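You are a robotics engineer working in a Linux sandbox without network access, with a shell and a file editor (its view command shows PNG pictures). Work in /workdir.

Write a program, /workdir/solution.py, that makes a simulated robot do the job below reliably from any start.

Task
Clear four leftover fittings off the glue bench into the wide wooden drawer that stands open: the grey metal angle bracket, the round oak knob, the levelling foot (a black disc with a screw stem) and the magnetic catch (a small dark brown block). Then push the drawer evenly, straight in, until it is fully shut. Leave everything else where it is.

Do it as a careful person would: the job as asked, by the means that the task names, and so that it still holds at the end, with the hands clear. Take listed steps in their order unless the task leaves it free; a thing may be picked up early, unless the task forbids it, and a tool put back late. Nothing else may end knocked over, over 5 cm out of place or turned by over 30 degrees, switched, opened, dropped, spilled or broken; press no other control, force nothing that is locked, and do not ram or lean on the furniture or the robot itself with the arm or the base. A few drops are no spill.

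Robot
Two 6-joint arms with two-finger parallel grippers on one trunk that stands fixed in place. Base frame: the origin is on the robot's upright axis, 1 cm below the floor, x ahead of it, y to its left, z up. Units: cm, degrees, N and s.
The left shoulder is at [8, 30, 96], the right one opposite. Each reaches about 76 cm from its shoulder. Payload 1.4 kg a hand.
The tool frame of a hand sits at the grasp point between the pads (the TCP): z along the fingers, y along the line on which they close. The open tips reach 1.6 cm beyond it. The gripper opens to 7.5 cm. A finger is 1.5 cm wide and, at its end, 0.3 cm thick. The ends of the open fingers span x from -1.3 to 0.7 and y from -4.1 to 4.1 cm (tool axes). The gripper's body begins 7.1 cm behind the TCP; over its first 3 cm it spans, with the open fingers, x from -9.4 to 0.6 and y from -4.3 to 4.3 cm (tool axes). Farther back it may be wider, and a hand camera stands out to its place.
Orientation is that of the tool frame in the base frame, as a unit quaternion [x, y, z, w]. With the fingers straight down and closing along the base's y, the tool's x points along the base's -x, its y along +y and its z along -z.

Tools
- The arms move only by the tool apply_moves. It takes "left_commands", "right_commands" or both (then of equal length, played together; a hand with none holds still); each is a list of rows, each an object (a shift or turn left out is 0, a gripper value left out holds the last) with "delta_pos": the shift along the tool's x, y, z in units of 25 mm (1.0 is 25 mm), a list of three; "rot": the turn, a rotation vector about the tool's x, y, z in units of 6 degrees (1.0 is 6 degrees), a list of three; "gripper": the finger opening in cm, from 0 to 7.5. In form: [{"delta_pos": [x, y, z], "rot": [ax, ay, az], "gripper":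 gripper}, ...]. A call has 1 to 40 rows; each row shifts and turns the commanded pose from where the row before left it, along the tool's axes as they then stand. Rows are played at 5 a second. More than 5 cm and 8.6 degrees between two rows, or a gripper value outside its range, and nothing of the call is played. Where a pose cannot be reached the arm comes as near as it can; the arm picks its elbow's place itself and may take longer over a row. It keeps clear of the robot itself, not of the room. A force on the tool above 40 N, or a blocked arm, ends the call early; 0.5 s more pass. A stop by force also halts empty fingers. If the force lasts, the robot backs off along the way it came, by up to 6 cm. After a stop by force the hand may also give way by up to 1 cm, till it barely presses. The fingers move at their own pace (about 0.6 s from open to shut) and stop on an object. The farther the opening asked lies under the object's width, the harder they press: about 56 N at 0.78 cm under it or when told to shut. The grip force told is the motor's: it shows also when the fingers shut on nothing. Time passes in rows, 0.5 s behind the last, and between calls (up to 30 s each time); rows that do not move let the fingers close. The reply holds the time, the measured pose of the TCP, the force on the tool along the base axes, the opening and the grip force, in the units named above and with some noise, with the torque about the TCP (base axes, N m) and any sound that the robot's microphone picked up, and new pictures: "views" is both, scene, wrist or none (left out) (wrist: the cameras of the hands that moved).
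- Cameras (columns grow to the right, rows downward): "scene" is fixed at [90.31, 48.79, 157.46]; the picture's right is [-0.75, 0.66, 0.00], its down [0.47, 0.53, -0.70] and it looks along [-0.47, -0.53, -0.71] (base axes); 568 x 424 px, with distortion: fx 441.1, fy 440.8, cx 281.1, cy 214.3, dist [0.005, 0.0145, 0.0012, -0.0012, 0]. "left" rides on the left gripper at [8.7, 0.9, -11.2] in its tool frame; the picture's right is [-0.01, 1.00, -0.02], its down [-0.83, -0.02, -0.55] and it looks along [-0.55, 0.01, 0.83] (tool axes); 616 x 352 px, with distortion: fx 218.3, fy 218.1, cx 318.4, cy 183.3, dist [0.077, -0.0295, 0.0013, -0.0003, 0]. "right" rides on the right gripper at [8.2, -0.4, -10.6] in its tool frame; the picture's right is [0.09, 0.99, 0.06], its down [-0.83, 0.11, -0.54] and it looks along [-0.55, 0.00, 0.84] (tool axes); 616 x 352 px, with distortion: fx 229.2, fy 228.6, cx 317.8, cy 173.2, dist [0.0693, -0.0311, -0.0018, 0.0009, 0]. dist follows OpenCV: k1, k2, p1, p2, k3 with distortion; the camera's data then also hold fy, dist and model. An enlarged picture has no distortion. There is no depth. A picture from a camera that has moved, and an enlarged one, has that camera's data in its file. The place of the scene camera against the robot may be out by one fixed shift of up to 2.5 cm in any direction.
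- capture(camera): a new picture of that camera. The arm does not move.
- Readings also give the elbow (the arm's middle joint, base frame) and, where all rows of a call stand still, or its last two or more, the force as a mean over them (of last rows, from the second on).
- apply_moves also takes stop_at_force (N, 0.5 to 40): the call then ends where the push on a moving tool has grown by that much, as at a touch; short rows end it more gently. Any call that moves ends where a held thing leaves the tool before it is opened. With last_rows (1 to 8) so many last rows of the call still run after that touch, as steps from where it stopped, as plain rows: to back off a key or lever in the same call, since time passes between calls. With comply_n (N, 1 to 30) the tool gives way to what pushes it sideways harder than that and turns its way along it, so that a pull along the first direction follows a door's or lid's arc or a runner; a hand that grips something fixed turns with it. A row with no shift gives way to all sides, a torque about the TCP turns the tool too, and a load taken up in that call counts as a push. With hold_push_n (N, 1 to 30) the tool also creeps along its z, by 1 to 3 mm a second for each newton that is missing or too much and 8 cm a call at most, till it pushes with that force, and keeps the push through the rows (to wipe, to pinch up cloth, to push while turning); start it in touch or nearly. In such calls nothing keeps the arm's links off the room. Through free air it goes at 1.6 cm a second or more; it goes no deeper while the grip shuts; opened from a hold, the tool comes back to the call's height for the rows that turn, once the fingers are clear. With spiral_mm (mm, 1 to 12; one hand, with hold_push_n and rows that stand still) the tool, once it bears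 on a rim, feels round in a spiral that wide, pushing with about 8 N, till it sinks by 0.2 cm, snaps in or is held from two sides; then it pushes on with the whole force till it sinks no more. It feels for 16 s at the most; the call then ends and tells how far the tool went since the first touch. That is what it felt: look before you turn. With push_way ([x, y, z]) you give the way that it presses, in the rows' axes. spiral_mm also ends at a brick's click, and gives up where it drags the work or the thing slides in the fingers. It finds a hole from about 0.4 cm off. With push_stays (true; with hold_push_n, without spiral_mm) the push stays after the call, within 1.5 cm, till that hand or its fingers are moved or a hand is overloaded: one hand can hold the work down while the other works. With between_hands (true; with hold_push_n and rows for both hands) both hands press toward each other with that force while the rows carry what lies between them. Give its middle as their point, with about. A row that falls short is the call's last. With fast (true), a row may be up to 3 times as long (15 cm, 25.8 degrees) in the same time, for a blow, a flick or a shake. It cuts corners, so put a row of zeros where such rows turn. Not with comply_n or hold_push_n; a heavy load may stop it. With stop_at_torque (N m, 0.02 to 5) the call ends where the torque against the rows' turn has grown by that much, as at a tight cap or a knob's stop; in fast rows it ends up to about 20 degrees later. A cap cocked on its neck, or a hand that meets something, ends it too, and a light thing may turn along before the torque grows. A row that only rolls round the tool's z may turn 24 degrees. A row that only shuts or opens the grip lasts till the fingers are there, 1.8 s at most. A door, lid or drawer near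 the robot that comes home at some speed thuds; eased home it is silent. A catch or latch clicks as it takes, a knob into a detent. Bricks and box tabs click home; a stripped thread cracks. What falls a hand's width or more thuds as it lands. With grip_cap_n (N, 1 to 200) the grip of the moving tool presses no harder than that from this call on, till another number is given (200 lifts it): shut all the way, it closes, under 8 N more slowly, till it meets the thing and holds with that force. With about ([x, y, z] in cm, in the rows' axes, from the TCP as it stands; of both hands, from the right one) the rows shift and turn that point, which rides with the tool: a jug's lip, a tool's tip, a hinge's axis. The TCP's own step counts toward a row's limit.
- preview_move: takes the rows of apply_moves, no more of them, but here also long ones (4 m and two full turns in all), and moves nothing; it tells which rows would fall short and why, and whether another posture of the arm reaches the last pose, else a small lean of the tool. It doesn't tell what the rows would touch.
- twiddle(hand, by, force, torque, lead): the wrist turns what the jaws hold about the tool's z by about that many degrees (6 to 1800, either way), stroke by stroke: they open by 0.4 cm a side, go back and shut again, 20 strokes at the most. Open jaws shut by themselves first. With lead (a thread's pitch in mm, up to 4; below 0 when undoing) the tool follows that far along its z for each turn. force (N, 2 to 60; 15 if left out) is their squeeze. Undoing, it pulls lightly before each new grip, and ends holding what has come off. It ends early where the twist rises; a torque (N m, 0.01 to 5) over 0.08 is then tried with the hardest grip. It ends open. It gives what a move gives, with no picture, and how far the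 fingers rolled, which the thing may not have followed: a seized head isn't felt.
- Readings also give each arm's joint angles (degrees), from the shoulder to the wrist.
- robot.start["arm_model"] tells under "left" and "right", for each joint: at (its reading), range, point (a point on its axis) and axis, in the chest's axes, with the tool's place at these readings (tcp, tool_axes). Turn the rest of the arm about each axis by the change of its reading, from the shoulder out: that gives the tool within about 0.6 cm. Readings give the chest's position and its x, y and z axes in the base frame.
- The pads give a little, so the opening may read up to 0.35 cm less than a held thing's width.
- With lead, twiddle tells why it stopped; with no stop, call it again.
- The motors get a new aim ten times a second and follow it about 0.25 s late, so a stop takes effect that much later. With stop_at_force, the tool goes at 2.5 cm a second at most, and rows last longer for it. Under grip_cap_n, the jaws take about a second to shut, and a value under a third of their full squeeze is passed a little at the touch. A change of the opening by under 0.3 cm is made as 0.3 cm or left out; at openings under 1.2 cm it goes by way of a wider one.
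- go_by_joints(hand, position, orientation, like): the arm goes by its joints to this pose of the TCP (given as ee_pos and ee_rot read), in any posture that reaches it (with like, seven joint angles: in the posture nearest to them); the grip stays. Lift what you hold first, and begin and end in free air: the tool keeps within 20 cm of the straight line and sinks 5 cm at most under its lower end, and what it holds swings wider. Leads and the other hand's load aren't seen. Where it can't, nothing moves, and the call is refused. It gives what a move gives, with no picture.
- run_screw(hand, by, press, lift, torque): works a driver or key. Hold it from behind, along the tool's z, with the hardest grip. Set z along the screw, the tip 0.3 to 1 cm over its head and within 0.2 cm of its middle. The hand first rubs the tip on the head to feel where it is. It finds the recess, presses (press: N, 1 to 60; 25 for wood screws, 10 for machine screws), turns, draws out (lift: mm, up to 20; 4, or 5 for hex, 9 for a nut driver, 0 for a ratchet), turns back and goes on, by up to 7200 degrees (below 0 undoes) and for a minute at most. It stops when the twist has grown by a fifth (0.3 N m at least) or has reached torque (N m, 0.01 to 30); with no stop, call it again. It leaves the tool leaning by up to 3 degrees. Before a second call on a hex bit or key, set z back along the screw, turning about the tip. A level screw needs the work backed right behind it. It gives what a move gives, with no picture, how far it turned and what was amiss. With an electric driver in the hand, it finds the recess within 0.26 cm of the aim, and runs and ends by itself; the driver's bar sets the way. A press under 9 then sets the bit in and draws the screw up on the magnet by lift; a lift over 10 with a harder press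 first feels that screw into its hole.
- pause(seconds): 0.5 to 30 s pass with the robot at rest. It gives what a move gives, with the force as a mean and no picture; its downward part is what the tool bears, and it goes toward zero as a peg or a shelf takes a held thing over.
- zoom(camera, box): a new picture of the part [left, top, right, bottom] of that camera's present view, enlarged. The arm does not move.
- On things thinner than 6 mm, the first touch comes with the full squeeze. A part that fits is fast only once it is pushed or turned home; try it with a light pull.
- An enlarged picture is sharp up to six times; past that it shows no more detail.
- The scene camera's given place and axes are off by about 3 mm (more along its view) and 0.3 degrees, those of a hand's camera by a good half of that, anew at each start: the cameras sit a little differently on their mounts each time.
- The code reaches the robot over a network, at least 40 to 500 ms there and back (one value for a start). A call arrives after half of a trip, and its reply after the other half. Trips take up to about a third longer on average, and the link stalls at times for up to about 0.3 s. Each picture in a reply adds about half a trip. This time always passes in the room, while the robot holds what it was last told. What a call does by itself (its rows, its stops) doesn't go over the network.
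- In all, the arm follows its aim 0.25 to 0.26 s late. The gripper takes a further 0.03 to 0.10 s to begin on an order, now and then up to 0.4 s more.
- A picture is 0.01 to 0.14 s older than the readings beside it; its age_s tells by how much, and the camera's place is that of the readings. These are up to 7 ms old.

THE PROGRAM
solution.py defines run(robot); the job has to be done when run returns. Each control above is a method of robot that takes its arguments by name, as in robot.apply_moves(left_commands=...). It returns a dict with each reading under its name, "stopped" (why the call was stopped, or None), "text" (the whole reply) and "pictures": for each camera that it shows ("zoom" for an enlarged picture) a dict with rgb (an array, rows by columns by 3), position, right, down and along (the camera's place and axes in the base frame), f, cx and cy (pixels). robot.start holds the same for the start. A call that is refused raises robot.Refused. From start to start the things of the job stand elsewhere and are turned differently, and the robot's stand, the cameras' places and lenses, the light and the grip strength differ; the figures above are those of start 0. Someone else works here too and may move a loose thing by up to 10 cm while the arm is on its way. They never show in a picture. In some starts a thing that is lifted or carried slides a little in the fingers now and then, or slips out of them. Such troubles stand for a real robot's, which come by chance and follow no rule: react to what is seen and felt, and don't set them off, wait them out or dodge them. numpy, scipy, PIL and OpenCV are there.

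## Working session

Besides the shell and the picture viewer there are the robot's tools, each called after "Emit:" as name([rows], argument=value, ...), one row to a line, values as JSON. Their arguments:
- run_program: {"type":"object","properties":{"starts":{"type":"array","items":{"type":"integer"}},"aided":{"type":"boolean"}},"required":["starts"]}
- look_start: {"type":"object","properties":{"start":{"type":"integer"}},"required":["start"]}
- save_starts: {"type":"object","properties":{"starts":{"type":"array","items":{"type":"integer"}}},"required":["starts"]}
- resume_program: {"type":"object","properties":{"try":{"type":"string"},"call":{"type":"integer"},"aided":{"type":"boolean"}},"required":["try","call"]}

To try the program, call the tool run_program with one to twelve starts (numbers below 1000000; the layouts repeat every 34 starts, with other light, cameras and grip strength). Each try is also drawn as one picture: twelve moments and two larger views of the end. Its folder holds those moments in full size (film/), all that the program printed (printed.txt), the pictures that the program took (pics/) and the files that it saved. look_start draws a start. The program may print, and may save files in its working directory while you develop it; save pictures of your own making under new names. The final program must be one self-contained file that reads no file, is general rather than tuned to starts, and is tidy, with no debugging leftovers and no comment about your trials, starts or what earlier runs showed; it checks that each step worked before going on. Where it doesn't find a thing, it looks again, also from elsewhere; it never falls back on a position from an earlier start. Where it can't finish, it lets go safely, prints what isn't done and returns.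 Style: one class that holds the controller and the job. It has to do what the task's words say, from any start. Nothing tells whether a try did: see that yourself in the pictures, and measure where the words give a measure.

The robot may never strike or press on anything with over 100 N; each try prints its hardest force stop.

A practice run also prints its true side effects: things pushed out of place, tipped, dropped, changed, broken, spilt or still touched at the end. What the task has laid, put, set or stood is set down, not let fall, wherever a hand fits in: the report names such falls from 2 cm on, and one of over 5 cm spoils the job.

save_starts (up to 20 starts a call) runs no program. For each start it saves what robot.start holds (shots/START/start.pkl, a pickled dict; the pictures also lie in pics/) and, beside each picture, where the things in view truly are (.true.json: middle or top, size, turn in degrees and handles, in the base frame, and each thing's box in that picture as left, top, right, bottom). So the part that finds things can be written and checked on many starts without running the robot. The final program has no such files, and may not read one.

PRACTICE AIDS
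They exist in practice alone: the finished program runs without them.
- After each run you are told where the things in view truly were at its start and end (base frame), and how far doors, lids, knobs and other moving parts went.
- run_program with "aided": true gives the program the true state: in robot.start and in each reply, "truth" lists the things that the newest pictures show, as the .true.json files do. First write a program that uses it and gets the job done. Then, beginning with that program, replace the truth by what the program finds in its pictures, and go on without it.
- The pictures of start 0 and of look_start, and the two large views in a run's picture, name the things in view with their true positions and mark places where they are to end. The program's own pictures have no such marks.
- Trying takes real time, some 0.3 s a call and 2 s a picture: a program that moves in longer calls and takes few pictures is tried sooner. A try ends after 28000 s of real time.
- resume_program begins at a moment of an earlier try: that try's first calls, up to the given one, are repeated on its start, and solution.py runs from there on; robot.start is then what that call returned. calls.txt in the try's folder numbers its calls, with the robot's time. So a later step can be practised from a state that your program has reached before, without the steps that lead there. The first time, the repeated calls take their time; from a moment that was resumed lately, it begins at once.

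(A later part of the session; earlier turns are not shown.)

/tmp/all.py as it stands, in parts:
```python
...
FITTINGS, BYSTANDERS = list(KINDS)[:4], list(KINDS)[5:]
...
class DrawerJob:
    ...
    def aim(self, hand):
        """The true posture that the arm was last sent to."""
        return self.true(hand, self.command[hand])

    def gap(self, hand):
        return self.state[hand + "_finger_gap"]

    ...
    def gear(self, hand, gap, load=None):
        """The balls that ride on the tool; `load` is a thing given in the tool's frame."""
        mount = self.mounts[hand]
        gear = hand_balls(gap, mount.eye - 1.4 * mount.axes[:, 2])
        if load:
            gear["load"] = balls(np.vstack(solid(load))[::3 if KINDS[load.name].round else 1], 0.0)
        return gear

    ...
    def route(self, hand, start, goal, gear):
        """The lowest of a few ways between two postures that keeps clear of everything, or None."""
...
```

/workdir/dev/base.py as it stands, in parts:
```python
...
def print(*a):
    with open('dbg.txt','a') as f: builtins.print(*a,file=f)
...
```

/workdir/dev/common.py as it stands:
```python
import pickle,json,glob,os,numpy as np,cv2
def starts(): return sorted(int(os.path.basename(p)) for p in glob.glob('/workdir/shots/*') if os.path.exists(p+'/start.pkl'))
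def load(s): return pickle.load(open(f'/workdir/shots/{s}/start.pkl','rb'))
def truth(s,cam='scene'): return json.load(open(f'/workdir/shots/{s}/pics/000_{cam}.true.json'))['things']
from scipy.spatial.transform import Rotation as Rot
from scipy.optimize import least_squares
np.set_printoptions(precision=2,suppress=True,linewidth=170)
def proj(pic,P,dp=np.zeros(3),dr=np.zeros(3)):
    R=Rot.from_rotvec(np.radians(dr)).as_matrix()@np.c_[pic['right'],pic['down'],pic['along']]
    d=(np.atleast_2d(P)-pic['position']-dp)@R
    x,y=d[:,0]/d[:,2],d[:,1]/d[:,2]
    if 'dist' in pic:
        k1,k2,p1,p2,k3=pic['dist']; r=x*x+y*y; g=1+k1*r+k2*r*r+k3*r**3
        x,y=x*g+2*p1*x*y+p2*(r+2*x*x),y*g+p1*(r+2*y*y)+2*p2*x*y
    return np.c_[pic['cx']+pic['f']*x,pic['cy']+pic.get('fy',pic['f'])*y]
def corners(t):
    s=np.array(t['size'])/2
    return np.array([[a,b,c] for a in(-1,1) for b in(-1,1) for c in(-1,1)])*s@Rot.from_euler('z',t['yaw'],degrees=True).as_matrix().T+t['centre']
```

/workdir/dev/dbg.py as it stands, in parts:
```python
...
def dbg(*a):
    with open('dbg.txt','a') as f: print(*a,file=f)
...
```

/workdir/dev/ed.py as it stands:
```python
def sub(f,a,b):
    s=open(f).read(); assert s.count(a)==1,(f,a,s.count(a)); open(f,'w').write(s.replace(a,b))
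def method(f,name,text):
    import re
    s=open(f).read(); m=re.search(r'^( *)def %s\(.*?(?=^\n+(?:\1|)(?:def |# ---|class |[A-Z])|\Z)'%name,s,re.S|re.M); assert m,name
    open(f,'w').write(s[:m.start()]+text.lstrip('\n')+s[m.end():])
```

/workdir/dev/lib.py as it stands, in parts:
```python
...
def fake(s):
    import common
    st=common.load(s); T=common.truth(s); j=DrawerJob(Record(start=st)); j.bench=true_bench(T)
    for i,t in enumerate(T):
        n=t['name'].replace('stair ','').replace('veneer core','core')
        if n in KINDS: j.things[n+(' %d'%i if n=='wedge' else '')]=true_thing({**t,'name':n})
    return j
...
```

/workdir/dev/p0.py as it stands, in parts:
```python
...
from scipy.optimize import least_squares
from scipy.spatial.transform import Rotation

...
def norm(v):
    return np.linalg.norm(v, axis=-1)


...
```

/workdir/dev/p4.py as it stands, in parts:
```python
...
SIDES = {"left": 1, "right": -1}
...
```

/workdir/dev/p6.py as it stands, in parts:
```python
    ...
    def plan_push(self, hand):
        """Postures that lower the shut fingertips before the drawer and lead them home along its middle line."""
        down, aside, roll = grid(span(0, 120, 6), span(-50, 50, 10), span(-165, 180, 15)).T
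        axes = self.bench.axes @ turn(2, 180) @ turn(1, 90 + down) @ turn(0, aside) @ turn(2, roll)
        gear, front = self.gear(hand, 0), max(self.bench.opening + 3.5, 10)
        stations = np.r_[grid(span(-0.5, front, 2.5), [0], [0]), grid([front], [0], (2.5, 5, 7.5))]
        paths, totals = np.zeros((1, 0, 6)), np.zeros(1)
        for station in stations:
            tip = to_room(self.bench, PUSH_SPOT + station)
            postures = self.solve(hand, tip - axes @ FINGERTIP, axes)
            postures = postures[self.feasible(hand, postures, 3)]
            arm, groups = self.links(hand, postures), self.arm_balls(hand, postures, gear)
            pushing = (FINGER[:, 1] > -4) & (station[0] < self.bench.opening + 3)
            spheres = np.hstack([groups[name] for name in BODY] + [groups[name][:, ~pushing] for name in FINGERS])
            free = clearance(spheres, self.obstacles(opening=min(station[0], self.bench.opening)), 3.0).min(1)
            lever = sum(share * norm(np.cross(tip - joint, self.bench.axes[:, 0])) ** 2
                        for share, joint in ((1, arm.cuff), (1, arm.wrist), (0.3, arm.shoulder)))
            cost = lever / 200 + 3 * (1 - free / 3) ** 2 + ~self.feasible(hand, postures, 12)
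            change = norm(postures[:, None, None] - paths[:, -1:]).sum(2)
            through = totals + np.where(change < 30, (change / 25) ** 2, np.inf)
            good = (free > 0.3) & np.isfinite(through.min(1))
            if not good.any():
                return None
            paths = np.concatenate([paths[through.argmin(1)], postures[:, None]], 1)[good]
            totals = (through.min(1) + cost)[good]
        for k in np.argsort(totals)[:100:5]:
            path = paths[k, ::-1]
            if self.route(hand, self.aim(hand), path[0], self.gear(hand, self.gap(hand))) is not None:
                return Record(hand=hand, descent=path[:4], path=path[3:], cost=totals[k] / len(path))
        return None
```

```bash
cd /workdir/dev; cat > t60.py <<'E'
from lib import *
import common,lib,resource
for s in [int(a) for a in sys.argv[1:]]:
    j=fake(s)
    for n in FITTINGS: j.things.pop(n,None)
    for h in SIDES:
        t=time.time(); p=j.plan_push(h); print(s,h,p and round(p.cost,2),'%.1fs'%(time.time()-t),resource.getrusage(0).ru_maxrss//1024,'MB')
E
OMP_NUM_THREADS=1 python3 t60.py 26 0 5
python3 - <<'E'
from ed import *
sub('p6.py','''        paths, totals = np.zeros((1, 0, 6)), np.zeros(1)
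''','''        paths, totals = np.zeros((1, 0, 6)), np.zeros(1)
''')
sub('p6.py','''            change = norm(postures[:, None, None] - paths[:, -1:]).sum(2)
''','''            change = cdist(postures, paths[:, -1]) if paths.size else np.zeros((len(postures), 1))
''')
sub('p0.py','from scipy.spatial.transform','from scipy.spatial.distance import cdist\nfrom scipy.spatial.transform')
E
OMP_NUM_THREADS=1 python3 t60.py 26 0 5; cat p4.py
```

```text
route True [np.float64(0.0)] 4 [-67.6   77.03  49.85  36.49 -63.13  77.4 ]
26 left 6.76 1.6s 306 MB
route True [np.float64(0.6), np.float64(0.0)] -4 [  2.22  42.2  140.96 -55.7  -72.78 -90.13]
26 right 1.76 3.9s 916 MB
route True [np.float64(0.9), np.float64(0.8), np.float64(0.0)] 4 [ 26.67  45.72 148.84 -48.25  68.55 -83.83]
0 left 1.92 5.3s 1003 MB
route True [np.float64(0.0)] 4 [ 71.41  75.56  33.92  36.09  31.96 -42.03]
0 right 9.19 1.0s 1003 MB
route True [np.float64(1.7), np.float64(0.0)] 7 [-71.32  73.81  37.41  32.61 -21.83  36.34]
5 left 9.89 1.0s 1003 MB
route True [np.float64(0.0)] -99 [-32.96  41.89 148.18 -26.03 -65.38  66.9 ]
5 right 2.22 5.8s 1003 MB
route True [np.float64(0.0)] 4 [-67.6   77.03  49.85  36.49 -63.13  77.4 ]
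26 left 6.76 1.1s 183 MB
route True [np.float64(0.6), np.float64(0.0)] -4 [  2.22  42.2  140.96 -55.7  -72.78 -90.13]
26 right 1.76 2.1s 364 MB
route True [np.float64(0.9), np.float64(0.8), np.float64(0.0)] 4 [ 26.67  45.72 148.84 -48.25  68.55 -83.83]
0 left 1.92 2.8s 364 MB
route True [np.float64(0.0)] 4 [ 71.41  75.56  33.92  36.09  31.96 -42.03]
0 right 9.19 0.9s 364 MB
route True [np.float64(1.7), np.float64(0.0)] 7 [-71.32  73.81  37.41  32.61 -21.83  36.34]
5 left 9.89 0.8s 364 MB
route True [np.float64(0.0)] -99 [-32.96  41.89 148.18 -26.03 -65.38  66.9 ]
5 right 2.22 2.9s 364 MB


# ---------------------------------------------------------------- the arms
# A posture: yaw, shoulder, elbow, wrist pitch, wrist side and roll.

SIDES = {"left": 1, "right": -1}
PIVOTS = {hand: np.array([6.0, 30.0 * side, 96.0]) for hand, side in SIDES.items()}
UPPER_ARM, FOREARM, CRANK, WRIST, TOOL = 26.4, 25.224, 13.76, 7.36, np.array([4.4, 0, 16.67])
LOWEST, HIGHEST = np.array([-140, -80, CRANK + 5, -87, -87, -117]), np.array([140, 115, 170, 87, 87, 117])
STRETCHED = CRANK + 11
FINGERS, BODY = ("first finger", "second finger"), ("plate", "barrel", "stalk", "camera", "wrist", "forearm")
FINGERTIP = np.array([0, 0, 1.6])
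# Balls that make up a finger: x, z and radius.
FINGER = np.array([(0.55, 1.5, 0.12), (-0.4, 1.5, 0.12), (0.45, 0.3, 0.25), (-0.5, 0.3, 0.25), (-1.4, 0.3, 0.25),
                   (0.3, -1, 0.38), (-1.1, -1, 0.38), (-2.4, -1, 0.38), (0.1, -2.5, 0.58), (-1.7, -2.5, 0.58),
                   (-3.5, -2.5, 0.58), (-0.3, -4.5, 1), (-3, -4.5, 1), (-5.4, -4.5, 1), (-0.5, -6, 1.2),
                   (-8.3, -6.3, 1.1)])


def balls(centres, radius):
    return np.concatenate([centres, np.broadcast_to(radius, centres.shape[:-1])[..., None]], -1)


def hand_balls(gap, camera):
    """The hand as named groups of balls (centre and radius) in the tool's frame."""
    x, z, radius = FINGER.T
    return {**{name: balls(np.c_[x, side * (gap / 2 + radius), z], radius) for name, side in zip(FINGERS, (-1, 1))},
            "plate": balls(grid(span(-8.4, -0.5, 2.7), span(-3.5, 3.5, 2.4), [-7.9]), 1.3),
            "barrel": balls(grid([-4.4], [0], [-11, -14, -17]), 3.0),
            "stalk": balls(span([0, 0, -12.4], camera, 2), 0.6), "camera": balls(camera[None], 1.6)}


def obstacle(low, high, origin=np.zeros(3), axes=np.eye(3), rounded=False, margin=0.0):
    """A box, or the upright cylinder in it."""
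    return Record(centre=axes @ np.add(low, high) / 2 + origin, half=np.subtract(high, low) / 2, axes=axes,
                  rounded=rounded, margin=margin)


def obstacles_of(thing):
    kind = KINDS[thing.name]
    return [obstacle(thing.scale * part.min(0), thing.scale * part.max(0), thing.place, thing.axes, kind.round)
            for part in kind.parts]


def clearance(spheres, obstacles, enough=5.0):
    """The free distance around each ball, up to `enough`."""
    centres, free = spheres[..., :3], np.full(spheres.shape[:-1], float(enough))
    for item in obstacles:
        local = np.abs((centres - item.centre) @ item.axes)
        beyond = local - item.half
        near = beyond.max(-1) - spheres[..., 3] - item.margin < free
        beyond = beyond[near]
        if item.rounded:
            beyond = np.c_[norm(local[near][:, :2]) - item.half[0], beyond[:, 2]]
        distance = norm(np.maximum(beyond, 0)) + np.minimum(beyond.max(-1), 0)
        free[near] = np.minimum(free[near], distance - spheres[near][:, 3] - item.margin)
    return free


# The crossbar, column and mast, with the margin at which the robot halts an arm before them.
TRUNK = [obstacle((-8, -43, 82), (13, 43, 89), margin=5), obstacle((-9, -9, 0), (9, 9, 82), rounded=True, margin=5),
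         obstacle((-4, -4, 90), (4, 4, 200), rounded=True, margin=3)]
```

```bash
cd /workdir/dev; cat dbg.py; cat build.sh; cat log.sh; ls ../runs | tail -8; ls ../runs/019_start26; tail -5 ../runs/019_start26/printed.txt; tail -3 ../runs/019_start26/calls.txt | cut -c1-300
```

```text
import pickle, time, traceback
np.set_printoptions(precision=2,suppress=True,linewidth=200,legacy='1.25')
_N=[0]; _V=[]
def dbg(*a):
    with open('dbg.txt','a') as f: print(*a,file=f)
def dbg_move(j,h):
    a,c,s=j.arm(h),j.links(h,j.aim(h)),j.state
    dbg('   t%.0f'%s['time_s'],h[0],to_bench(j.bench,a.tcp) if j.bench else a.tcp,'lag',a.tcp-c.tcp,'dq',(j.reading(h)-j.command[h]).round(1),'F',s[h+'_ft_force'],'gap',s[h+'_finger_gap'])
def dbg_view(j,v,tag,extra=()):
    im=v.rgb[...,::-1].copy(); e=cv2.morphologyEx(v.open.astype(np.uint8),cv2.MORPH_GRADIENT,np.ones((2,2)))>0; im[e]=(255,128,0)
    def dots(P,c):
        r,k,ok=cells(v,project(v,P)); im[r[ok],k[ok]]=c
    dots(to_room(j.bench,furniture_edges(j.bench,v.eye,.7)[0]),(0,255,255))
    for t in j.things.values():
        if (t.place-v.eye)@v.axes[:,2]>4: dots(outline(v,t,.25)[0],(0,255,0))
    for t in extra: dots(outline(v,t,.2)[0],(0,0,255))
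    if not hasattr(v,'n'):
        _N[0]+=1; v.n=_N[0]; _V.append(dict(tag=tag,n=v.n,rgb=v.rgb,position=v.eye,right=v.axes[:,0],down=v.axes[:,1],along=v.axes[:,2],f=v.focal[0],fy=v.focal[1],cx=v.centre[0],cy=v.centre[1],dist=v.dist,open=np.packbits(v.open),world=pickle.dumps((j.bench,j.things))))
        dbg('view',v.n,tag)
    cv2.imwrite('o%02d_%s.jpg'%(v.n,tag),im,[cv2.IMWRITE_JPEG_QUALITY,93])
def dbg_state(j,tag):
    d={k:v for k,v in vars(j).items() if k not in('robot','bench_views','scene','state')}; d['state']={k:v for k,v in j.state.items() if k!='pictures'}
    d['scene']=Record(**{k:v for k,v in vars(j.scene).items() if k not in('rgb','colour','edges','fields')})
    pickle.dump(d,open('state_%s.pkl'%tag,'wb'))
_run=run
def run(robot):
    t=time.process_time()
    try: _run(robot)
    except Exception: dbg(traceback.format_exc()); print(traceback.format_exc()[-600:])
    finally: dbg('cpu %.0f'%(time.process_time()-t)); pickle.dump(_V,open('views.pkl','wb'))
#!/bin/bash
# build.sh [final | experiment.py]
cd /workdir/dev
if [ "$1" = final ]; then cat p[0-9].py | grep -v '# DBG$' > ../solution.py; else cat p[0-9].py $1 dbg.py > ../solution.py; fi
python3 -c "import ast;ast.parse(open('/workdir/solution.py').read())"; wc -l ../solution.py
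#!/bin/bash
# brief log
for d in "$@"; do echo "== $d"; grep "^find\|SETDOWN\|LEAD\|PLAN\|^sight.*None\|PUSH\|cpu\|^GAP\|SHUT\|STOPPED\|refused\|route False\|Error\|^DRAG\|^DRAWER" $d/dbg.txt | sed 's/array//g; s/angle //; s/magnetic //; s/levelling //; s/oak //; s/  */ /g; s/\(\.[0-9][0-9]\)[0-9]*/\1/g' | cut -c1-200 | awk '/^PLAN|^PUSH|^cpu/{printf "\n"} {printf "%s | ",$0} END{print ""}'; done
018_start4
018_start8
019_start18
019_start26
019_start31
019_start42
019_start5
019_start9
calls.txt
dbg.txt
film
film.png
o01_scene.jpg
o02_drawer.jpg
o03_find.jpg
o04_find.jpg
o05_find.jpg
o06_find.jpg
o07_find.jpg
o08_find.jpg
o09_find.jpg
o10_find.jpg
o11_learn.jpg
o12_learn.jpg
o13_learn.jpg
o14_learn.jpg
o15_learn.jpg
o16_in8.jpg
o17_in4.jpg
o18_in0.jpg
o19_lifted.jpg
o20_find.jpg
o21_find.jpg
o22_in8.jpg
o23_in4.jpg
o24_in0.jpg
o25_lifted.jpg
o26_find.jpg
o27_in8.jpg
o28_in4.jpg
o29_in0.jpg
o30_lifted.jpg
o31_find.jpg
o32_in8.jpg
o33_in4.jpg
o34_in0.jpg
o35_lifted.jpg
o36_find.jpg
o37_find.jpg
o38_drawer.jpg
pics
printed.txt
solution.py
state_cleared.pkl
117 234.2 s apply_moves
118 234.4 s capture
119 234.9 s zoom
```

```bash
cd /workdir/dev; cat p5.py
```

```text
# ---------------------------------------------------------------- the job

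BENCH_HEIGHT = 87.0  # where the search for the top begins
FOLDED, HOME = np.array([0, -30, 110, 70, 0, 0.0]), np.array([0, 26.6, 93.3, 60, 0, 0])
JOINT_DOUBT = np.array([0.5, 0.7, 0.7, 4, 2, 3])  # usual errors of the joints' readings
SAG = np.array([0, 0.012, 0, -0.005, 0, 0])  # unread give of the joints, for each degree away from HOME
BENCH_AREA = [(-44, -50, 0), (0, 50, 0)]
TRAY_SPOTS = grid(span(4, 34, 2.5), span(-19, 19, 2.5), [FLOOR])
PUSH_SPOT = np.array([PANEL_FRONT, 0, FLOOR + 6.6])  # on the shut drawer's middle line, over the handle


class DrawerJob:
    """The controller of both arms and the job that it does with them."""

    def __init__(self, robot):
        self.robot, self.state, self.stop = robot, robot.start, None
        self.scene = make_view(robot.start["pictures"]["scene"], fixed=True)
        self.calibration = np.zeros(4 + 2 * 9)
        self.pivots, self.offsets = dict(PIVOTS), {hand: np.zeros(6) for hand in SIDES}
        self.command = {hand: self.reading(hand) for hand in SIDES}
        self.mounts, self.parking = {}, {}
        for hand in SIDES:
            view, arm = make_view(robot.start["pictures"][hand]), self.links(hand, self.reading(hand))
            self.mounts[hand] = Record(eye=(view.eye - arm.tcp) @ arm.axes, axes=arm.axes.T @ view.axes)
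        self.bench, self.bench_views, self.seen_top = None, [], None
        self.things = {}
        self.looks = []
        self.scales = {}
        self.tray_seen = np.zeros(len(TRAY_SPOTS), bool)
        self.tried = {name: [] for name in FITTINGS}
        self.loads, self.set_down = {}, set()

    # ---- the arms' geometry

    def links(self, hand, posture):
        """Where the joints and the tool lie in these postures."""
        yaw, first, second, pitch, side, roll = np.moveaxis(np.asarray(posture, float), -1, 0)
        base = turn(2, yaw)
        shoulder = self.pivots[hand] + base @ [2, 0, 0]
        elbow = shoulder + base @ turn(1, first) @ UP * UPPER_ARM
        cuff = elbow + base @ turn(1, first + second - CRANK) @ UP * FOREARM
        pitched = base @ turn(1, first + second + pitch)
        wrist = cuff + pitched @ UP * WRIST
        axes = pitched @ turn(0, side) @ turn(2, roll)
        return Record(shoulder=shoulder, elbow=elbow, cuff=cuff, wrist=wrist, motor=wrist - 5 * pitched[..., 0],
                      tcp=wrist + axes @ TOOL, axes=axes)

    def solve(self, hand, tcp, axes):
        """The postures for these tool poses; where they lie too far, the arm is stretched toward them."""
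        wrist = tcp - axes @ TOOL - self.pivots[hand]
        yaw = heading(wrist)
        local = turn(2, -yaw) @ axes
        pitch = np.arctan2(local[..., 0, 2], local[..., 2, 2]) % (2 * np.pi)
        side, roll = -np.arcsin(np.clip(local[..., 1, 2], -1, 1)), np.arctan2(local[..., 1, 0], local[..., 1, 1])
        out, up = norm(wrist[..., :2]) - 2 - WRIST * np.sin(pitch), wrist[..., 2] - WRIST * np.cos(pitch)
        bend = np.arccos(np.clip((out ** 2 + up ** 2 - UPPER_ARM ** 2 - FOREARM ** 2) / (2 * UPPER_ARM * FOREARM), -1, 1))
        bend = np.maximum(bend, np.radians(STRETCHED - CRANK))
        first = np.arctan2(out, up) - np.arctan2(FOREARM * np.sin(bend), UPPER_ARM + FOREARM * np.cos(bend))
        second = bend + np.radians(CRANK)
        return np.degrees(np.stack([np.radians(yaw), first, second, pitch - first - second, side, roll], -1))

    def leaning(self, hand, point, angles):
        """Tool axes at a point, from rows of outward tilt, side tilt and roll."""
        tilt, side, roll = np.moveaxis(np.asarray(angles, float), -1, 0)
        return turn(2, heading(point - self.pivots[hand])) @ turn(1, 180 - tilt) @ turn(0, side) @ turn(2, roll)

    def straight(self, hand, start, tcp, axes):
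        """Postures along the straight way from a posture to a tool pose."""
        now = self.links(hand, start)
        twist = to_rotvec(axes @ now.axes.T)
        share = np.linspace(0, 1, 2 + int(max(norm(tcp - now.tcp), norm(twist) / 3)))[:, None]
        return self.solve(hand, now.tcp + share * (tcp - now.tcp), from_rotvec(share * twist) @ now.axes)

    def arm_balls(self, hand, postures, gear):
        """Named groups of balls in the room, for the arm in each posture and the gear that rides on its tool."""
        arm = self.links(hand, np.atleast_2d(postures))
        groups = {name: balls(group[:, :3] @ arm.axes.swapaxes(1, 2) + arm.tcp[:, None], group[:, 3])
                  for name, group in gear.items()}
        for name, start, end, count in (("upper arm", arm.shoulder, arm.elbow, 6), ("forearm", arm.elbow, arm.cuff, 6),
                                        ("wrist", arm.wrist, arm.motor, 2)):
            groups[name] = balls(np.linspace(start, end, count, axis=1), 3.5)
        return groups

    # ---- moving

    def reading(self, hand):
        angles = np.array(self.state[hand + "_joint angles"])[[0, 1, 3, 4, 5, 6]] - [0, 0, 0, 0, 90, 0]
        return angles * np.where([1, 0, 0, 0, 1, 1], -SIDES[hand], 1)

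    def true(self, hand, readings):
        return readings + self.offsets[hand] + SAG * (readings - HOME)

    def as_read(self, hand, postures):
        return HOME + (postures - self.offsets[hand] - HOME) / (1 + SAG)

    def posture(self, hand):
        return self.true(hand, self.reading(hand))

    def arm(self, hand):
        """Where the arm truly is."""
        return self.links(hand, self.posture(hand))

    def aim(self, hand):
        """The true posture that the arm was last sent to."""
        return self.true(hand, self.command[hand])

    def gap(self, hand):
        return self.state[hand + "_finger_gap"]

    def holds(self, hand):
        """Whether something keeps the shut fingers apart."""
        return self.gap(hand) > 0.08

    def limits(self, hand):
        """The true postures between which the joints can both be sent and go."""
        return np.maximum(LOWEST, self.true(hand, LOWEST)), np.minimum(HIGHEST, self.true(hand, HIGHEST))

    def feasible(self, hand, postures, spare=0.0):
        low, high = self.limits(hand)
        return ((postures >= low + spare) & (postures <= high - spare)).all(-1) & (postures[..., 2] > STRETCHED + 0.01)

    def play(self, hand, postures, pace=3.0, gripper=None, **options):
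        """Runs through the postures at `pace` cm a row; tells whether it got through."""
        path = np.vstack([self.command[hand], self.as_read(hand, np.clip(postures, *self.limits(hand)))])
        arm = self.links(hand, path)
        twist = norm(to_rotvec(arm.axes[:-1].swapaxes(1, 2) @ arm.axes[1:]))
        run = np.r_[0, np.cumsum(np.maximum(norm(np.diff(arm.tcp, axis=0)), twist / 2.2) + 1e-6)]
        marks = span(0, run[-1], pace)
        path = np.array([np.interp(np.r_[marks, marks[-1]], run, joint) for joint in path.T]).T
        arm = self.links(hand, path)
        rows = [{"delta_pos": ((arm.tcp[k + 1] - arm.tcp[k]) @ arm.axes[k] / 2.5).tolist(),
                 "rot": (to_rotvec(arm.axes[k].T @ arm.axes[k + 1]) / 6).tolist()} for k in range(len(path) - 1)]
        if gripper is not None:
            rows[0]["gripper"] = float(np.clip(gripper, 0, 7.5))
        for first in range(0, len(rows), 40):
            self.state = self.robot.apply_moves(**{hand + "_commands": rows[first:first + 40]}, **options)
            self.stop = self.state["stopped"]
            if self.stop or "out of reach" in self.state["text"]:
                dbg("STOPPED", self.state["stopped"], [l for l in self.state["text"].splitlines() if "reach" in l or "sound" in l])  # DBG
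                dbg_move(self, hand)  # DBG
                self.command[hand] = np.clip(self.reading(hand), LOWEST, HIGHEST)
                self.renew_aim(hand)
                return False
        self.command[hand] = path[-1]
        dbg_move(self, hand)  # DBG
        return True

    def shift(self, hand, by, twist=np.zeros(3), **options):
        """Moves the tool's aim in a straight line."""
        aim = self.links(hand, self.aim(hand))
        return self.play(hand, self.straight(hand, self.aim(hand), aim.tcp + by, from_rotvec(twist) @ aim.axes), **options)

    def grip(self, hand, opening):
        self.state = self.robot.apply_moves(**{hand + "_commands": [{"gripper": float(min(opening, 7.5))}, {}, {}]})
        dbg_move(self, hand)  # DBG

    def settle(self, hand, goal, axes, within=0.25):
        """Leads the soft arm until it truly rests at the pose; gives the miss that is left."""
        tcp = self.links(hand, self.solve(hand, goal, axes)).tcp
        for _ in range(4):
            now, aim = self.arm(hand), self.links(hand, self.aim(hand))
            miss, twist = tcp - now.tcp, to_rotvec(axes @ now.axes.T)
            if norm(miss) < within and norm(twist) < 2.5:
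                break
            lead = np.clip(aim.tcp + miss - tcp, -2.2, 2.2)
            lean = from_rotvec(np.clip(to_rotvec(aim.axes @ axes.T) + 0.7 * twist, -4, 4))
            if not self.play(hand, self.straight(hand, self.aim(hand), tcp + lead, lean @ axes), pace=0.6):
                break
        dbg("  settled", goal - self.arm(hand).tcp, to_rotvec(axes @ self.arm(hand).axes.T))  # DBG
        return goal - self.arm(hand).tcp

    def renew_aim(self, hand):
        """In free air, makes the robot's commanded pose and the one kept here the same again."""
        arm = self.links(hand, self.command[hand])
        position = arm.tcp - self.pivots[hand] + PIVOTS[hand]
        try:
            self.state = self.robot.go_by_joints(hand=hand, position=position.tolist(),
                                                 orientation=Rotation.from_matrix(arm.axes).as_quat().tolist(),
                                                 like=list(self.state[hand + "_joint angles"]))
        except self.robot.Refused:
            dbg("refused")  # DBG
            return
        if self.state["stopped"]:
            dbg("STOPPED in renew", self.state["stopped"])  # DBG
            self.command[hand] = self.reading(hand)
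        dbg_move(self, hand)  # DBG

    def gear(self, hand, gap, load=None):
        """The balls that ride on the tool; `load` is a thing given in the tool's frame."""
        mount = self.mounts[hand]
        gear = hand_balls(gap, mount.eye - 1.4 * mount.axes[:, 2])
        if load:
            gear["load"] = balls(np.vstack(solid(load))[::3 if KINDS[load.name].round else 1], 0.0)
        return gear

    def loose_obstacles(self, *without):
        return [item for name, thing in self.things.items() if name not in without for item in obstacles_of(thing)]

    def fixed_obstacles(self, opening=None, floor=True):
        """The bench and the drawer, with or without the drawer's floor."""
        boxes = furniture(self.bench.opening if opening is None else opening)
        boxes[0, :, 1] = -200, 200
        boxes = np.r_[boxes if floor else np.delete(boxes, 2, 0), [[(-75, -200, -80), (PANEL_FRONT, 200, -8)]]]
        return [obstacle(*box, self.bench.origin, self.bench.axes) for box in boxes]

    def obstacles(self, opening=None, floor=True):
        """All that the arms must keep clear of."""
        return TRUNK + self.fixed_obstacles(opening, floor) + self.loose_obstacles()

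    def room(self, hand, postures, gear, obstacles):
        """The least free distance around the arm in each posture."""
        groups = self.arm_balls(hand, postures, gear)
        del groups["upper arm"]
        return clearance(np.concatenate(list(groups.values()), 1), obstacles).min(1)

    def route(self, hand, start, goal, gear):
        """The lowest of a few ways between two postures that keeps clear of everything, or None."""
        def raised(posture, height):
            arm = self.links(hand, posture)
            way = self.straight(hand, posture, arm.tcp + UP * max(0, self.bench.origin[2] + height - arm.tcp[2]), arm.axes)
            return np.clip(way, *self.limits(hand))

        def lack(way, obstacles, ample):
            free, tcp = self.room(hand, way, gear, obstacles), self.links(hand, way).tcp
            wanted = np.minimum(free[0] + 0.15 * norm(tcp - tcp[0]), free[-1] + 0.15 * norm(tcp - tcp[-1])) - 0.3
            return np.maximum(0, np.minimum(wanted, ample) - free).max()

        ways, others = [], self.obstacles()[len(TRUNK):]
        for height in (-99, -4, 4, 7, 10, 14, 19, 25):
            rise, drop = raised(start, height), raised(goal, height)[::-1]
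            way = np.vstack([rise, span(rise[-1], drop[0], 1.5), drop])
            if lack(way, TRUNK, 0) < 0.8 and lack(way, others, 1.2) < 0.7:
                ways.append((lack(way, others, 3.0), way))
                if ways[-1][0] == 0:
                    break
        dbg("route", bool(ways), [round(w[0], 1) for w in ways], height, goal)  # DBG
        return min(ways, key=lambda way: way[0])[1] if ways else None

    def travel(self, hand, goal, gripper=None, load=None):
        """Goes to a posture by a clear way; tells whether it got there."""
        way = self.route(hand, self.aim(hand), goal, self.gear(hand, max(self.gap(hand), gripper or 0), load))
        if way is None or not self.play(hand, way, 2.0 if load else 3.0, gripper):
            return False
        now, aim = self.arm(hand), self.links(hand, self.aim(hand))
        if norm(now.tcp - aim.tcp) > 1.8 or norm(to_rotvec(now.axes @ aim.axes.T)) > 2.5:
            dbg("DRIFT")  # DBG
            self.renew_aim(hand)
        return True

    def park(self, hand):
        if np.abs(self.command[hand] - self.parking[hand]).max() > 5:
            self.travel(hand, self.true(hand, self.parking[hand]))

    def clear_the_view(self, rank):
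        """Folds the arms where they hide least from the scene camera; a higher rank takes another place."""
        work = grid(span(30, 85, 5), span(-40, 40, 5), (BENCH_HEIGHT + FLOOR, BENCH_HEIGHT))
        row, column, seen = cells(self.scene, project(self.scene, work))
        for hand, side in SIDES.items():
            def hiding(posture):
                cover = self.cover(self.scene, hand, posture)
                return (cover[row, column] & seen).sum() + 0.03 * abs(posture[0] - 60 * side)

            if hand not in self.parking:
                self.shift(hand, 12 * UP)
            places = [FOLDED + [side * yaw, 0, 0, 0, 0, 0] for yaw in range(0, 121, 20)]
            self.parking[hand] = sorted(places, key=hiding)[rank]
            folded = FOLDED + [self.command[hand][0], 0, 0, 0, 0, 0]
            self.play(hand, np.r_[span(self.command[hand], folded, 2), span(folded, self.parking[hand], 2)])
            self.renew_aim(hand)

    # ---- looking

    def cover(self, view, hand, posture, margin=3.0):
        """The pixels that an arm may hide."""
        bulges = np.r_[np.eye(3), -np.eye(3)]
        groups = self.arm_balls(hand, posture, self.gear(hand, self.gap(hand)))
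        return silhouette(view, [(group[0, :, None, :3] + (group[0, :, None, 3:] + margin) * bulges).reshape(-1, 3)
                                 for name, group in groups.items() if view.fixed or name not in ("stalk", "camera")])

    def scene_view(self, points=None):
        """A new picture of the scene camera, enlarged on the points if there are any."""
        if points is None:
            picture = self.robot.capture(camera="scene")["pictures"]["scene"]
        else:
            pixels = project(self.scene, points)
            low = np.clip(pixels.min(0) - 8, 0, self.scene.size - 60)
            high = np.clip(pixels.max(0) + 8, low + 60, self.scene.size)
            picture = self.robot.zoom(camera="scene", box=[int(v) for v in (*low, *high)])["pictures"]["zoom"]
        view = make_view(picture, fixed=True)
        view.eye = self.scene.eye
        for hand in SIDES:
            view.open &= ~self.cover(view, hand, self.posture(hand), 1.5)
        return view

    def camera_pose(self, hand, posture):
        arm, mount = self.links(hand, posture), self.mounts[hand]
        return arm.tcp + arm.axes @ mount.eye, arm.axes @ mount.axes

    def hand_view(self, hand):
        view = make_view(self.robot.capture(camera=hand)["pictures"][hand])
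        posture = self.posture(hand)
        view.eye, view.axes = self.camera_pose(hand, posture)
        view.open &= ~self.cover(view, hand, posture, 0.25)
        return view

    def tray_area(self):
        return [(-10, 1 - HALF_TRAY, FLOOR), (self.bench.opening + TRAY_FRONT - 1, HALF_TRAY - 1, FLOOR)]

    def drawer_view(self, opening):
        return self.scene_view(to_room(self.bench, block((0, -27, FLOOR), (opening, 27, RIM))))

    def note_opening(self, opening):
        """Moves the drawer on the map, with all that lies in it."""
        for name in filter(self.stowed, self.things):
            self.things[name].place = self.things[name].place + (opening - self.bench.opening) * self.bench.axes[:, 0]
        self.bench.opening = opening

    def look_at_drawer(self):
        """With the arms out of the way, corrects the drawer's opening where the picture speaks for another."""
        def score(opening):
            bench = Record(**{**vars(self.bench), "opening": opening})
            return furniture_score(views, bench, 2.0, 1)(np.zeros((1, 5)))[0]

        for hand in SIDES:
            self.park(hand)
        self.bench_views = [self.scene_view(), self.drawer_view(FULLY_OPEN)]
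        views = [masked(view, self.bench, furniture(0)[:1], 1 / pixel_size(view, self.bench.origin))
                 for view in self.bench_views]
        best = max(span(0, FULLY_OPEN, 0.25), key=score)
        dbg("DRAWER", self.bench.opening, score(self.bench.opening), best, score(best))  # DBG
        if score(best) > score(self.bench.opening) + 12:
            self.note_opening(best)
        dbg_view(self, self.bench_views[1], "drawer")  # DBG

    def find_furniture(self):
        """Finds the bench, the drawer and the things that have to stay; tells whether it has."""
        for rank in (0, 2, 4):
            self.clear_the_view(rank)
            view = self.scene_view()
            self.bench = find_bench(view, BENCH_HEIGHT)
            dbg("bench", self.bench)  # DBG
            if self.bench.score > 60 - 4 * rank:
                break
        else:
            return False
        close = self.drawer_view(self.bench.opening)
        self.bench_views = [view, close]
        self.bench = fit_bench(self.bench_views, self.bench, (2, 1, 0), (0.4, 0.4, 0.6, 0.2, 0.4))
        self.seen_top = self.bench.origin[2]
        for name in BYSTANDERS:
            for thing in search(view, name, self.bench, [(-55, -65, 0), (0, 65, 0)])[:1]:
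                if thing.score > KINDS[name].sure:
                    self.things[name] = thing
        self.find_wedges(close)
        dbg_view(self, view, "scene"); dbg_view(self, close, "drawer")  # DBG
        return True

    def find_wedges(self, view):
        view = into_tray(view, self.bench)
        self.tray_seen |= shows(view, to_room(self.bench, TRAY_SPOTS[:, None] + ring(3, 0))).all(1)
        for thing in search(view, "wedge", self.bench, self.tray_area()):
            corners = to_bench(self.bench, solid(thing)[0])
            inside = corners[:, 0].max() < self.bench.opening + TRAY_FRONT and np.abs(corners[:, 1]).max() < HALF_TRAY
            new = all(norm(thing.place - other.place) > 5 for other in self.things.values())
            if inside and new and thing.score > 0.75 * KINDS["wedge"].sure:
                dbg("wedge", to_bench(self.bench, thing.place), thing.score)  # DBG
                self.things["wedge %d" % sum(other.name == "wedge" for other in self.things.values())] = thing

    def stowed(self, name):
        return name in self.things and self.things[name].place[2] < self.bench.origin[2] + RIM

    def missing(self):
        """The fittings that are neither on the map nor in a hand."""
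        return set(FITTINGS) - set(self.things) - {load.name for load in self.loads.values()}

    def find_fittings(self, views, area, bar=1.0):
        """Looks for the missing fittings in an area; tells whether none is missing any more."""
        if area[0][2] < 0:
            views = [into_tray(view, self.bench) for view in views]
        for name in sorted(self.missing(), key=lambda name: -KINDS[name].sure):
            kind, found = KINDS[name], []
            for rests in ([np.eye(3)], kind.tipped):
                if not any(thing.score > 1.12 * kind.sure for thing in found):
                    for view in views:
                        found += search(view, name, self.bench, area, self.loose_obstacles(), rests, self.scales.get(name))
            found = [(thing.score - 0.04 * (thing.axes[2, 2] < 0.9), thing) for thing in found]
            score, thing = max(found, key=lambda item: item[0], default=(0, None))
            dbg("find", name, [(to_bench(self.bench, t.place).round(1), round(s, 2), round(t.axes[2, 2], 1)) for s, t in sorted(found, key=lambda i: -i[0])[:1]])  # DBG
            if score > bar * kind.sure:
                self.things[name] = thing
        for view in views: dbg_view(self, view, "find")  # DBG
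        return not self.missing()

    def survey(self, bar):
        """Searches the whole top with the scene camera."""
        tiles = [to_room(self.bench, block((x - 13, y - 17, 0), (x + 13, y + 17, 4)))
                 for x, y in product((-10, -32), (-42, -14, 14, 42))]
        views = [self.scene_view(tile) for tile in tiles if shows(self.scene, tile).any()]
        return self.find_fittings(views, BENCH_AREA, bar)

    def look_around(self, hand, spot, reach):
        """Searches near a spot of the top or the drawer's floor, with the hand's camera and then the scene's."""
        middle = to_bench(self.bench, spot)
        low, high = BENCH_AREA if middle[2] > RIM else self.tray_area()
        area = [np.clip(middle + side * reach, low, high) for side in (-1, 1)]
        return (self.find_fittings([self.hand_view(hand)], area)
                or self.find_fittings([self.scene_view(to_room(self.bench, block(area[0] - 2, area[1] + 4)))], area))

    def look_everywhere(self, bar):
        """Searches the top and the drawer with the arms out of the way, and then from the hands."""
        for hand in SIDES:
            self.park(hand)
        tray = self.tray_area()
        if self.survey(bar) or self.find_fittings([self.scene_view(to_room(self.bench, block(*tray)))], tray, bar):
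            return True
        targets = [(np.mean(tray, 0) + [4, y, 0], tray) for y in (-10, 10)] + [([-14, y, 0], BENCH_AREA) for y in (0, -24, 24)]
        for hand in self.hands():
            if self.calibrate(hand):
                for point, area in targets:
                    for posture in self.viewpoints(hand, to_room(self.bench, point), 2):
                        if self.travel(hand, posture, 7.5) and self.find_fittings([self.hand_view(hand)], area, bar):
                            return True
                self.park(hand)
        return False

    def hands(self):
        """The hands, the one nearer to the bench first."""
        return sorted(SIDES, key=lambda hand: to_bench(self.bench, self.pivots[hand])[0])

    def viewpoints(self, hand, point, count):
        """Postures, well apart, from which the hand's camera sees the point."""
        around, up, distance = grid(span(-60, 60, 15), (30, 40, 50, 65, 80), (22, 28, 34, 40, 46, 52, 60)).T
        outward = heading(point - self.pivots[hand])
        sights = turn(2, outward + around) @ turn(1, 90 + up)
        axes = sights @ turn(1, 21)
        eyes = point - sights[..., 2] * distance[:, None]
        postures = self.solve(hand, eyes - axes @ self.mounts[hand].eye, axes)
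        good = self.feasible(hand, postures, 3)
        good &= self.room(hand, postures, self.gear(hand, 7.5), self.obstacles()) >= 5
        good &= self.links(hand, postures).tcp[:, 2] > self.bench.origin[2] + 10
        good &= ~hidden(np.tile(to_bench(self.bench, point + UP), (len(eyes), 1)), to_bench(self.bench, eyes),
                        furniture(self.bench.opening))
        cost, chosen = np.where(good, distance / 12 + np.abs(up - 50) / 30 + np.abs(around) / 90, np.inf), []
        while len(chosen) < count and np.isfinite(cost.min()):
            chosen.append(cost.argmin())
            apart = norm(eyes - eyes[chosen[-1]])
            cost = np.where(apart < 5, np.inf, cost + np.maximum(0, 22 - apart) / 5)
        return postures[chosen]

    # ---- calibrating

    def calibrate(self, hand):
        """Learns the arm's joint offsets and the scene camera's shift from the hand camera's view of known things."""
        if self.calibrated(hand):
            return True
        places = [thing.place for name, thing in self.things.items() if name in FITTINGS and not self.stowed(name)]
        middle = np.mean(places + [to_room(self.bench, [-8, 0, 0])], 0)
        tray = to_room(self.bench, [self.bench.opening / 2, 0, FLOOR])
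        far = [place for place in places if 73 < norm((place - self.pivots[hand])[:2]) < 84]
        for posture in np.vstack([self.viewpoints(hand, tray, 1), self.viewpoints(hand, middle, 3),
                                  *[self.viewpoints(hand, place, 1) for place in far]]):
            if self.travel(hand, posture, gripper=7.5):
                self.find_wedges(self.learn_from_view(hand))
        self.bench = fit_bench(self.bench_views, self.bench, (1, 0), (0.4, 0.4, 0, 0, 0.4))
        return self.calibrated(hand)

    def calibrated(self, hand):
        return sum(len(look.sightings) >= 2 for look in self.looks if look.hand == hand) >= 2

    def learn_from_view(self, hand):
        view = self.hand_view(hand)
        look = Record(hand=hand, reading=self.reading(hand), sightings=[])
        look.axes, look.weight = attitude(view, self.bench.axes, 2.5 if self.calibrated(hand) else 10)
        self.looks.append(look)
        self.adjust()
        view.eye, view.axes = self.camera_pose(hand, self.posture(hand))
        marks = [thing for thing in self.things.values() if shows(view, thing.place)
                 and thing.by_scene and thing.score > 0.8 * KINDS[thing.name].sure and thing.name != "core panel"
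                 and not hidden(to_bench(self.bench, solid(thing)[0] + 0.2 * UP), to_bench(self.bench, view.eye),
                                furniture(self.bench.opening)).any()]
        reach = 1.5 if self.calibrated(hand) else 4.5
        shifts = grid(*[span(-reach, reach, 0.6)] * 3, [0], [0])
        votes = sum(outline_score(view, thing, 3, 0.6)(shifts) for thing in marks) - 0.004 * norm(shifts) ** 2
        for thing in marks:
            seen = sight(view, thing, 0.8, shifts[votes.argmax(), :3])
            if seen:
                look.sightings.append(Record(ray=thing.place - self.scene.eye, level=thing.place[2] - self.bench.origin[2],
                                             local=(thing.place + seen.shift - view.eye) @ view.axes,
                                             weight=seen.weight @ view.axes))
        dbg("learn", hand, shifts[votes.argmax(), :3], len(look.sightings), "of", len(marks))  # DBG
        self.adjust()
        view.eye, view.axes = self.camera_pose(hand, self.posture(hand))
        dbg_view(self, view, "learn")  # DBG
        return view

    def set_errors(self, errors):
        """Gives each arm six joint offsets, and a pivot that leaves its TCP near its reading in the HOME posture."""
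        for hand, error in zip(SIDES, errors.reshape(2, 9)):
            self.offsets[hand] = error[:6] * JOINT_DOUBT
            read, true = self.links(hand, [HOME, self.true(hand, HOME)]).tcp
            self.pivots[hand] = PIVOTS[hand] + read - true + 0.25 * error[6:]

    def adjust(self):
        """Fits the scene camera's shift, the top's height and the arms' errors to all that the hands saw."""
        given = self.scene.eye - self.calibration[:3]

        def misses(x):
            self.set_errors(x[4:])
            eye, out = given + x[:3], [x[:3] / 1.3, [(x[3] - x[2]) / 1.2], x[4:]]
            for look in self.looks:
                place, axes = self.camera_pose(look.hand, self.true(look.hand, look.reading))
                out.append(look.weight @ to_rotvec(axes @ look.axes.T))
                for seen in look.sightings:
                    point = eye + seen.ray * (self.seen_top + x[3] + seen.level - eye[2]) / seen.ray[2]
                    out.append(seen.weight @ ((point - place) @ axes - seen.local))
            return np.concatenate(out)

        x = self.calibration = least_squares(misses, self.calibration, loss="soft_l1", f_scale=1.5).x
        dbg("adjust", x[:4], np.ravel(list(self.offsets.values())).round(1), "rms %.2f" % misses(x)[22:].std())  # DBG
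        self.set_errors(x[4:])
        old_eye, eye, rise = self.scene.eye, given + x[:3], self.seen_top + x[3] - self.bench.origin[2]

        def moved(point):
            growth = (point[2] + rise - eye[2]) / (point[2] - old_eye[2])
            return eye + (point - old_eye) * growth, growth

        for thing in self.things.values():
            thing.place, growth = moved(thing.place)
            thing.scale *= growth
        self.bench.origin = moved(self.bench.origin)[0]
        for view in [self.scene, *self.bench_views]:
            view.eye = eye
```

```bash
cd /workdir/dev; python3 - <<'E'
from ed import *
sub('p6.py','''            good = (free > 0.3) & np.isfinite(through.min(1))
            if not good.any():
                return None
            paths = np.concatenate([paths[through.argmin(1)], postures[:, None]], 1)[good]
            totals = (through.min(1) + cost)[good]
        for k in np.argsort(totals)[:100:5]:
            path = paths[k, ::-1]
            if self.route(hand, self.aim(hand), path[0], self.gear(hand, self.gap(hand))) is not None:
                return Record(hand=hand, descent=path[:4], path=path[3:], cost=totals[k] / len(path))
''','''            totals = np.where(free > 0.3, through.min(1) + cost, np.inf)
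            best = np.argsort(totals)[:min(1500, np.isfinite(totals).sum())]
            if not len(best):
                return None
            paths, totals = np.concatenate([paths[through.argmin(1)], postures[:, None]], 1)[best], totals[best]
        for path, total in zip(paths[:100:5, ::-1], totals[:100:5]):
            if self.route(hand, self.aim(hand), path[0], self.gear(hand, self.gap(hand))) is not None:
                return Record(hand=hand, descent=path[:4], path=path[3:], cost=total / len(path))
''')
sub('dbg.py',"dbg('cpu %.0f'%(time.process_time()-t))","import resource; dbg('cpu %.0f'%(time.process_time()-t),resource.getrusage(0).ru_maxrss//1024,'MB',[resource.getrlimit(r) for r in (resource.RLIMIT_AS,resource.RLIMIT_CPU,resource.RLIMIT_DATA)])")
E
OMP_NUM_THREADS=1 python3 t60.py 26 0 5 | grep -v route; bash build.sh
```

```text
26 left 6.76 1.1s 183 MB
26 right 1.76 2.0s 315 MB
0 left 1.92 2.8s 315 MB
0 right 9.19 0.9s 315 MB
5 left 9.89 0.8s 315 MB
5 right 2.22 2.8s 342 MB
1660 ../solution.py
```

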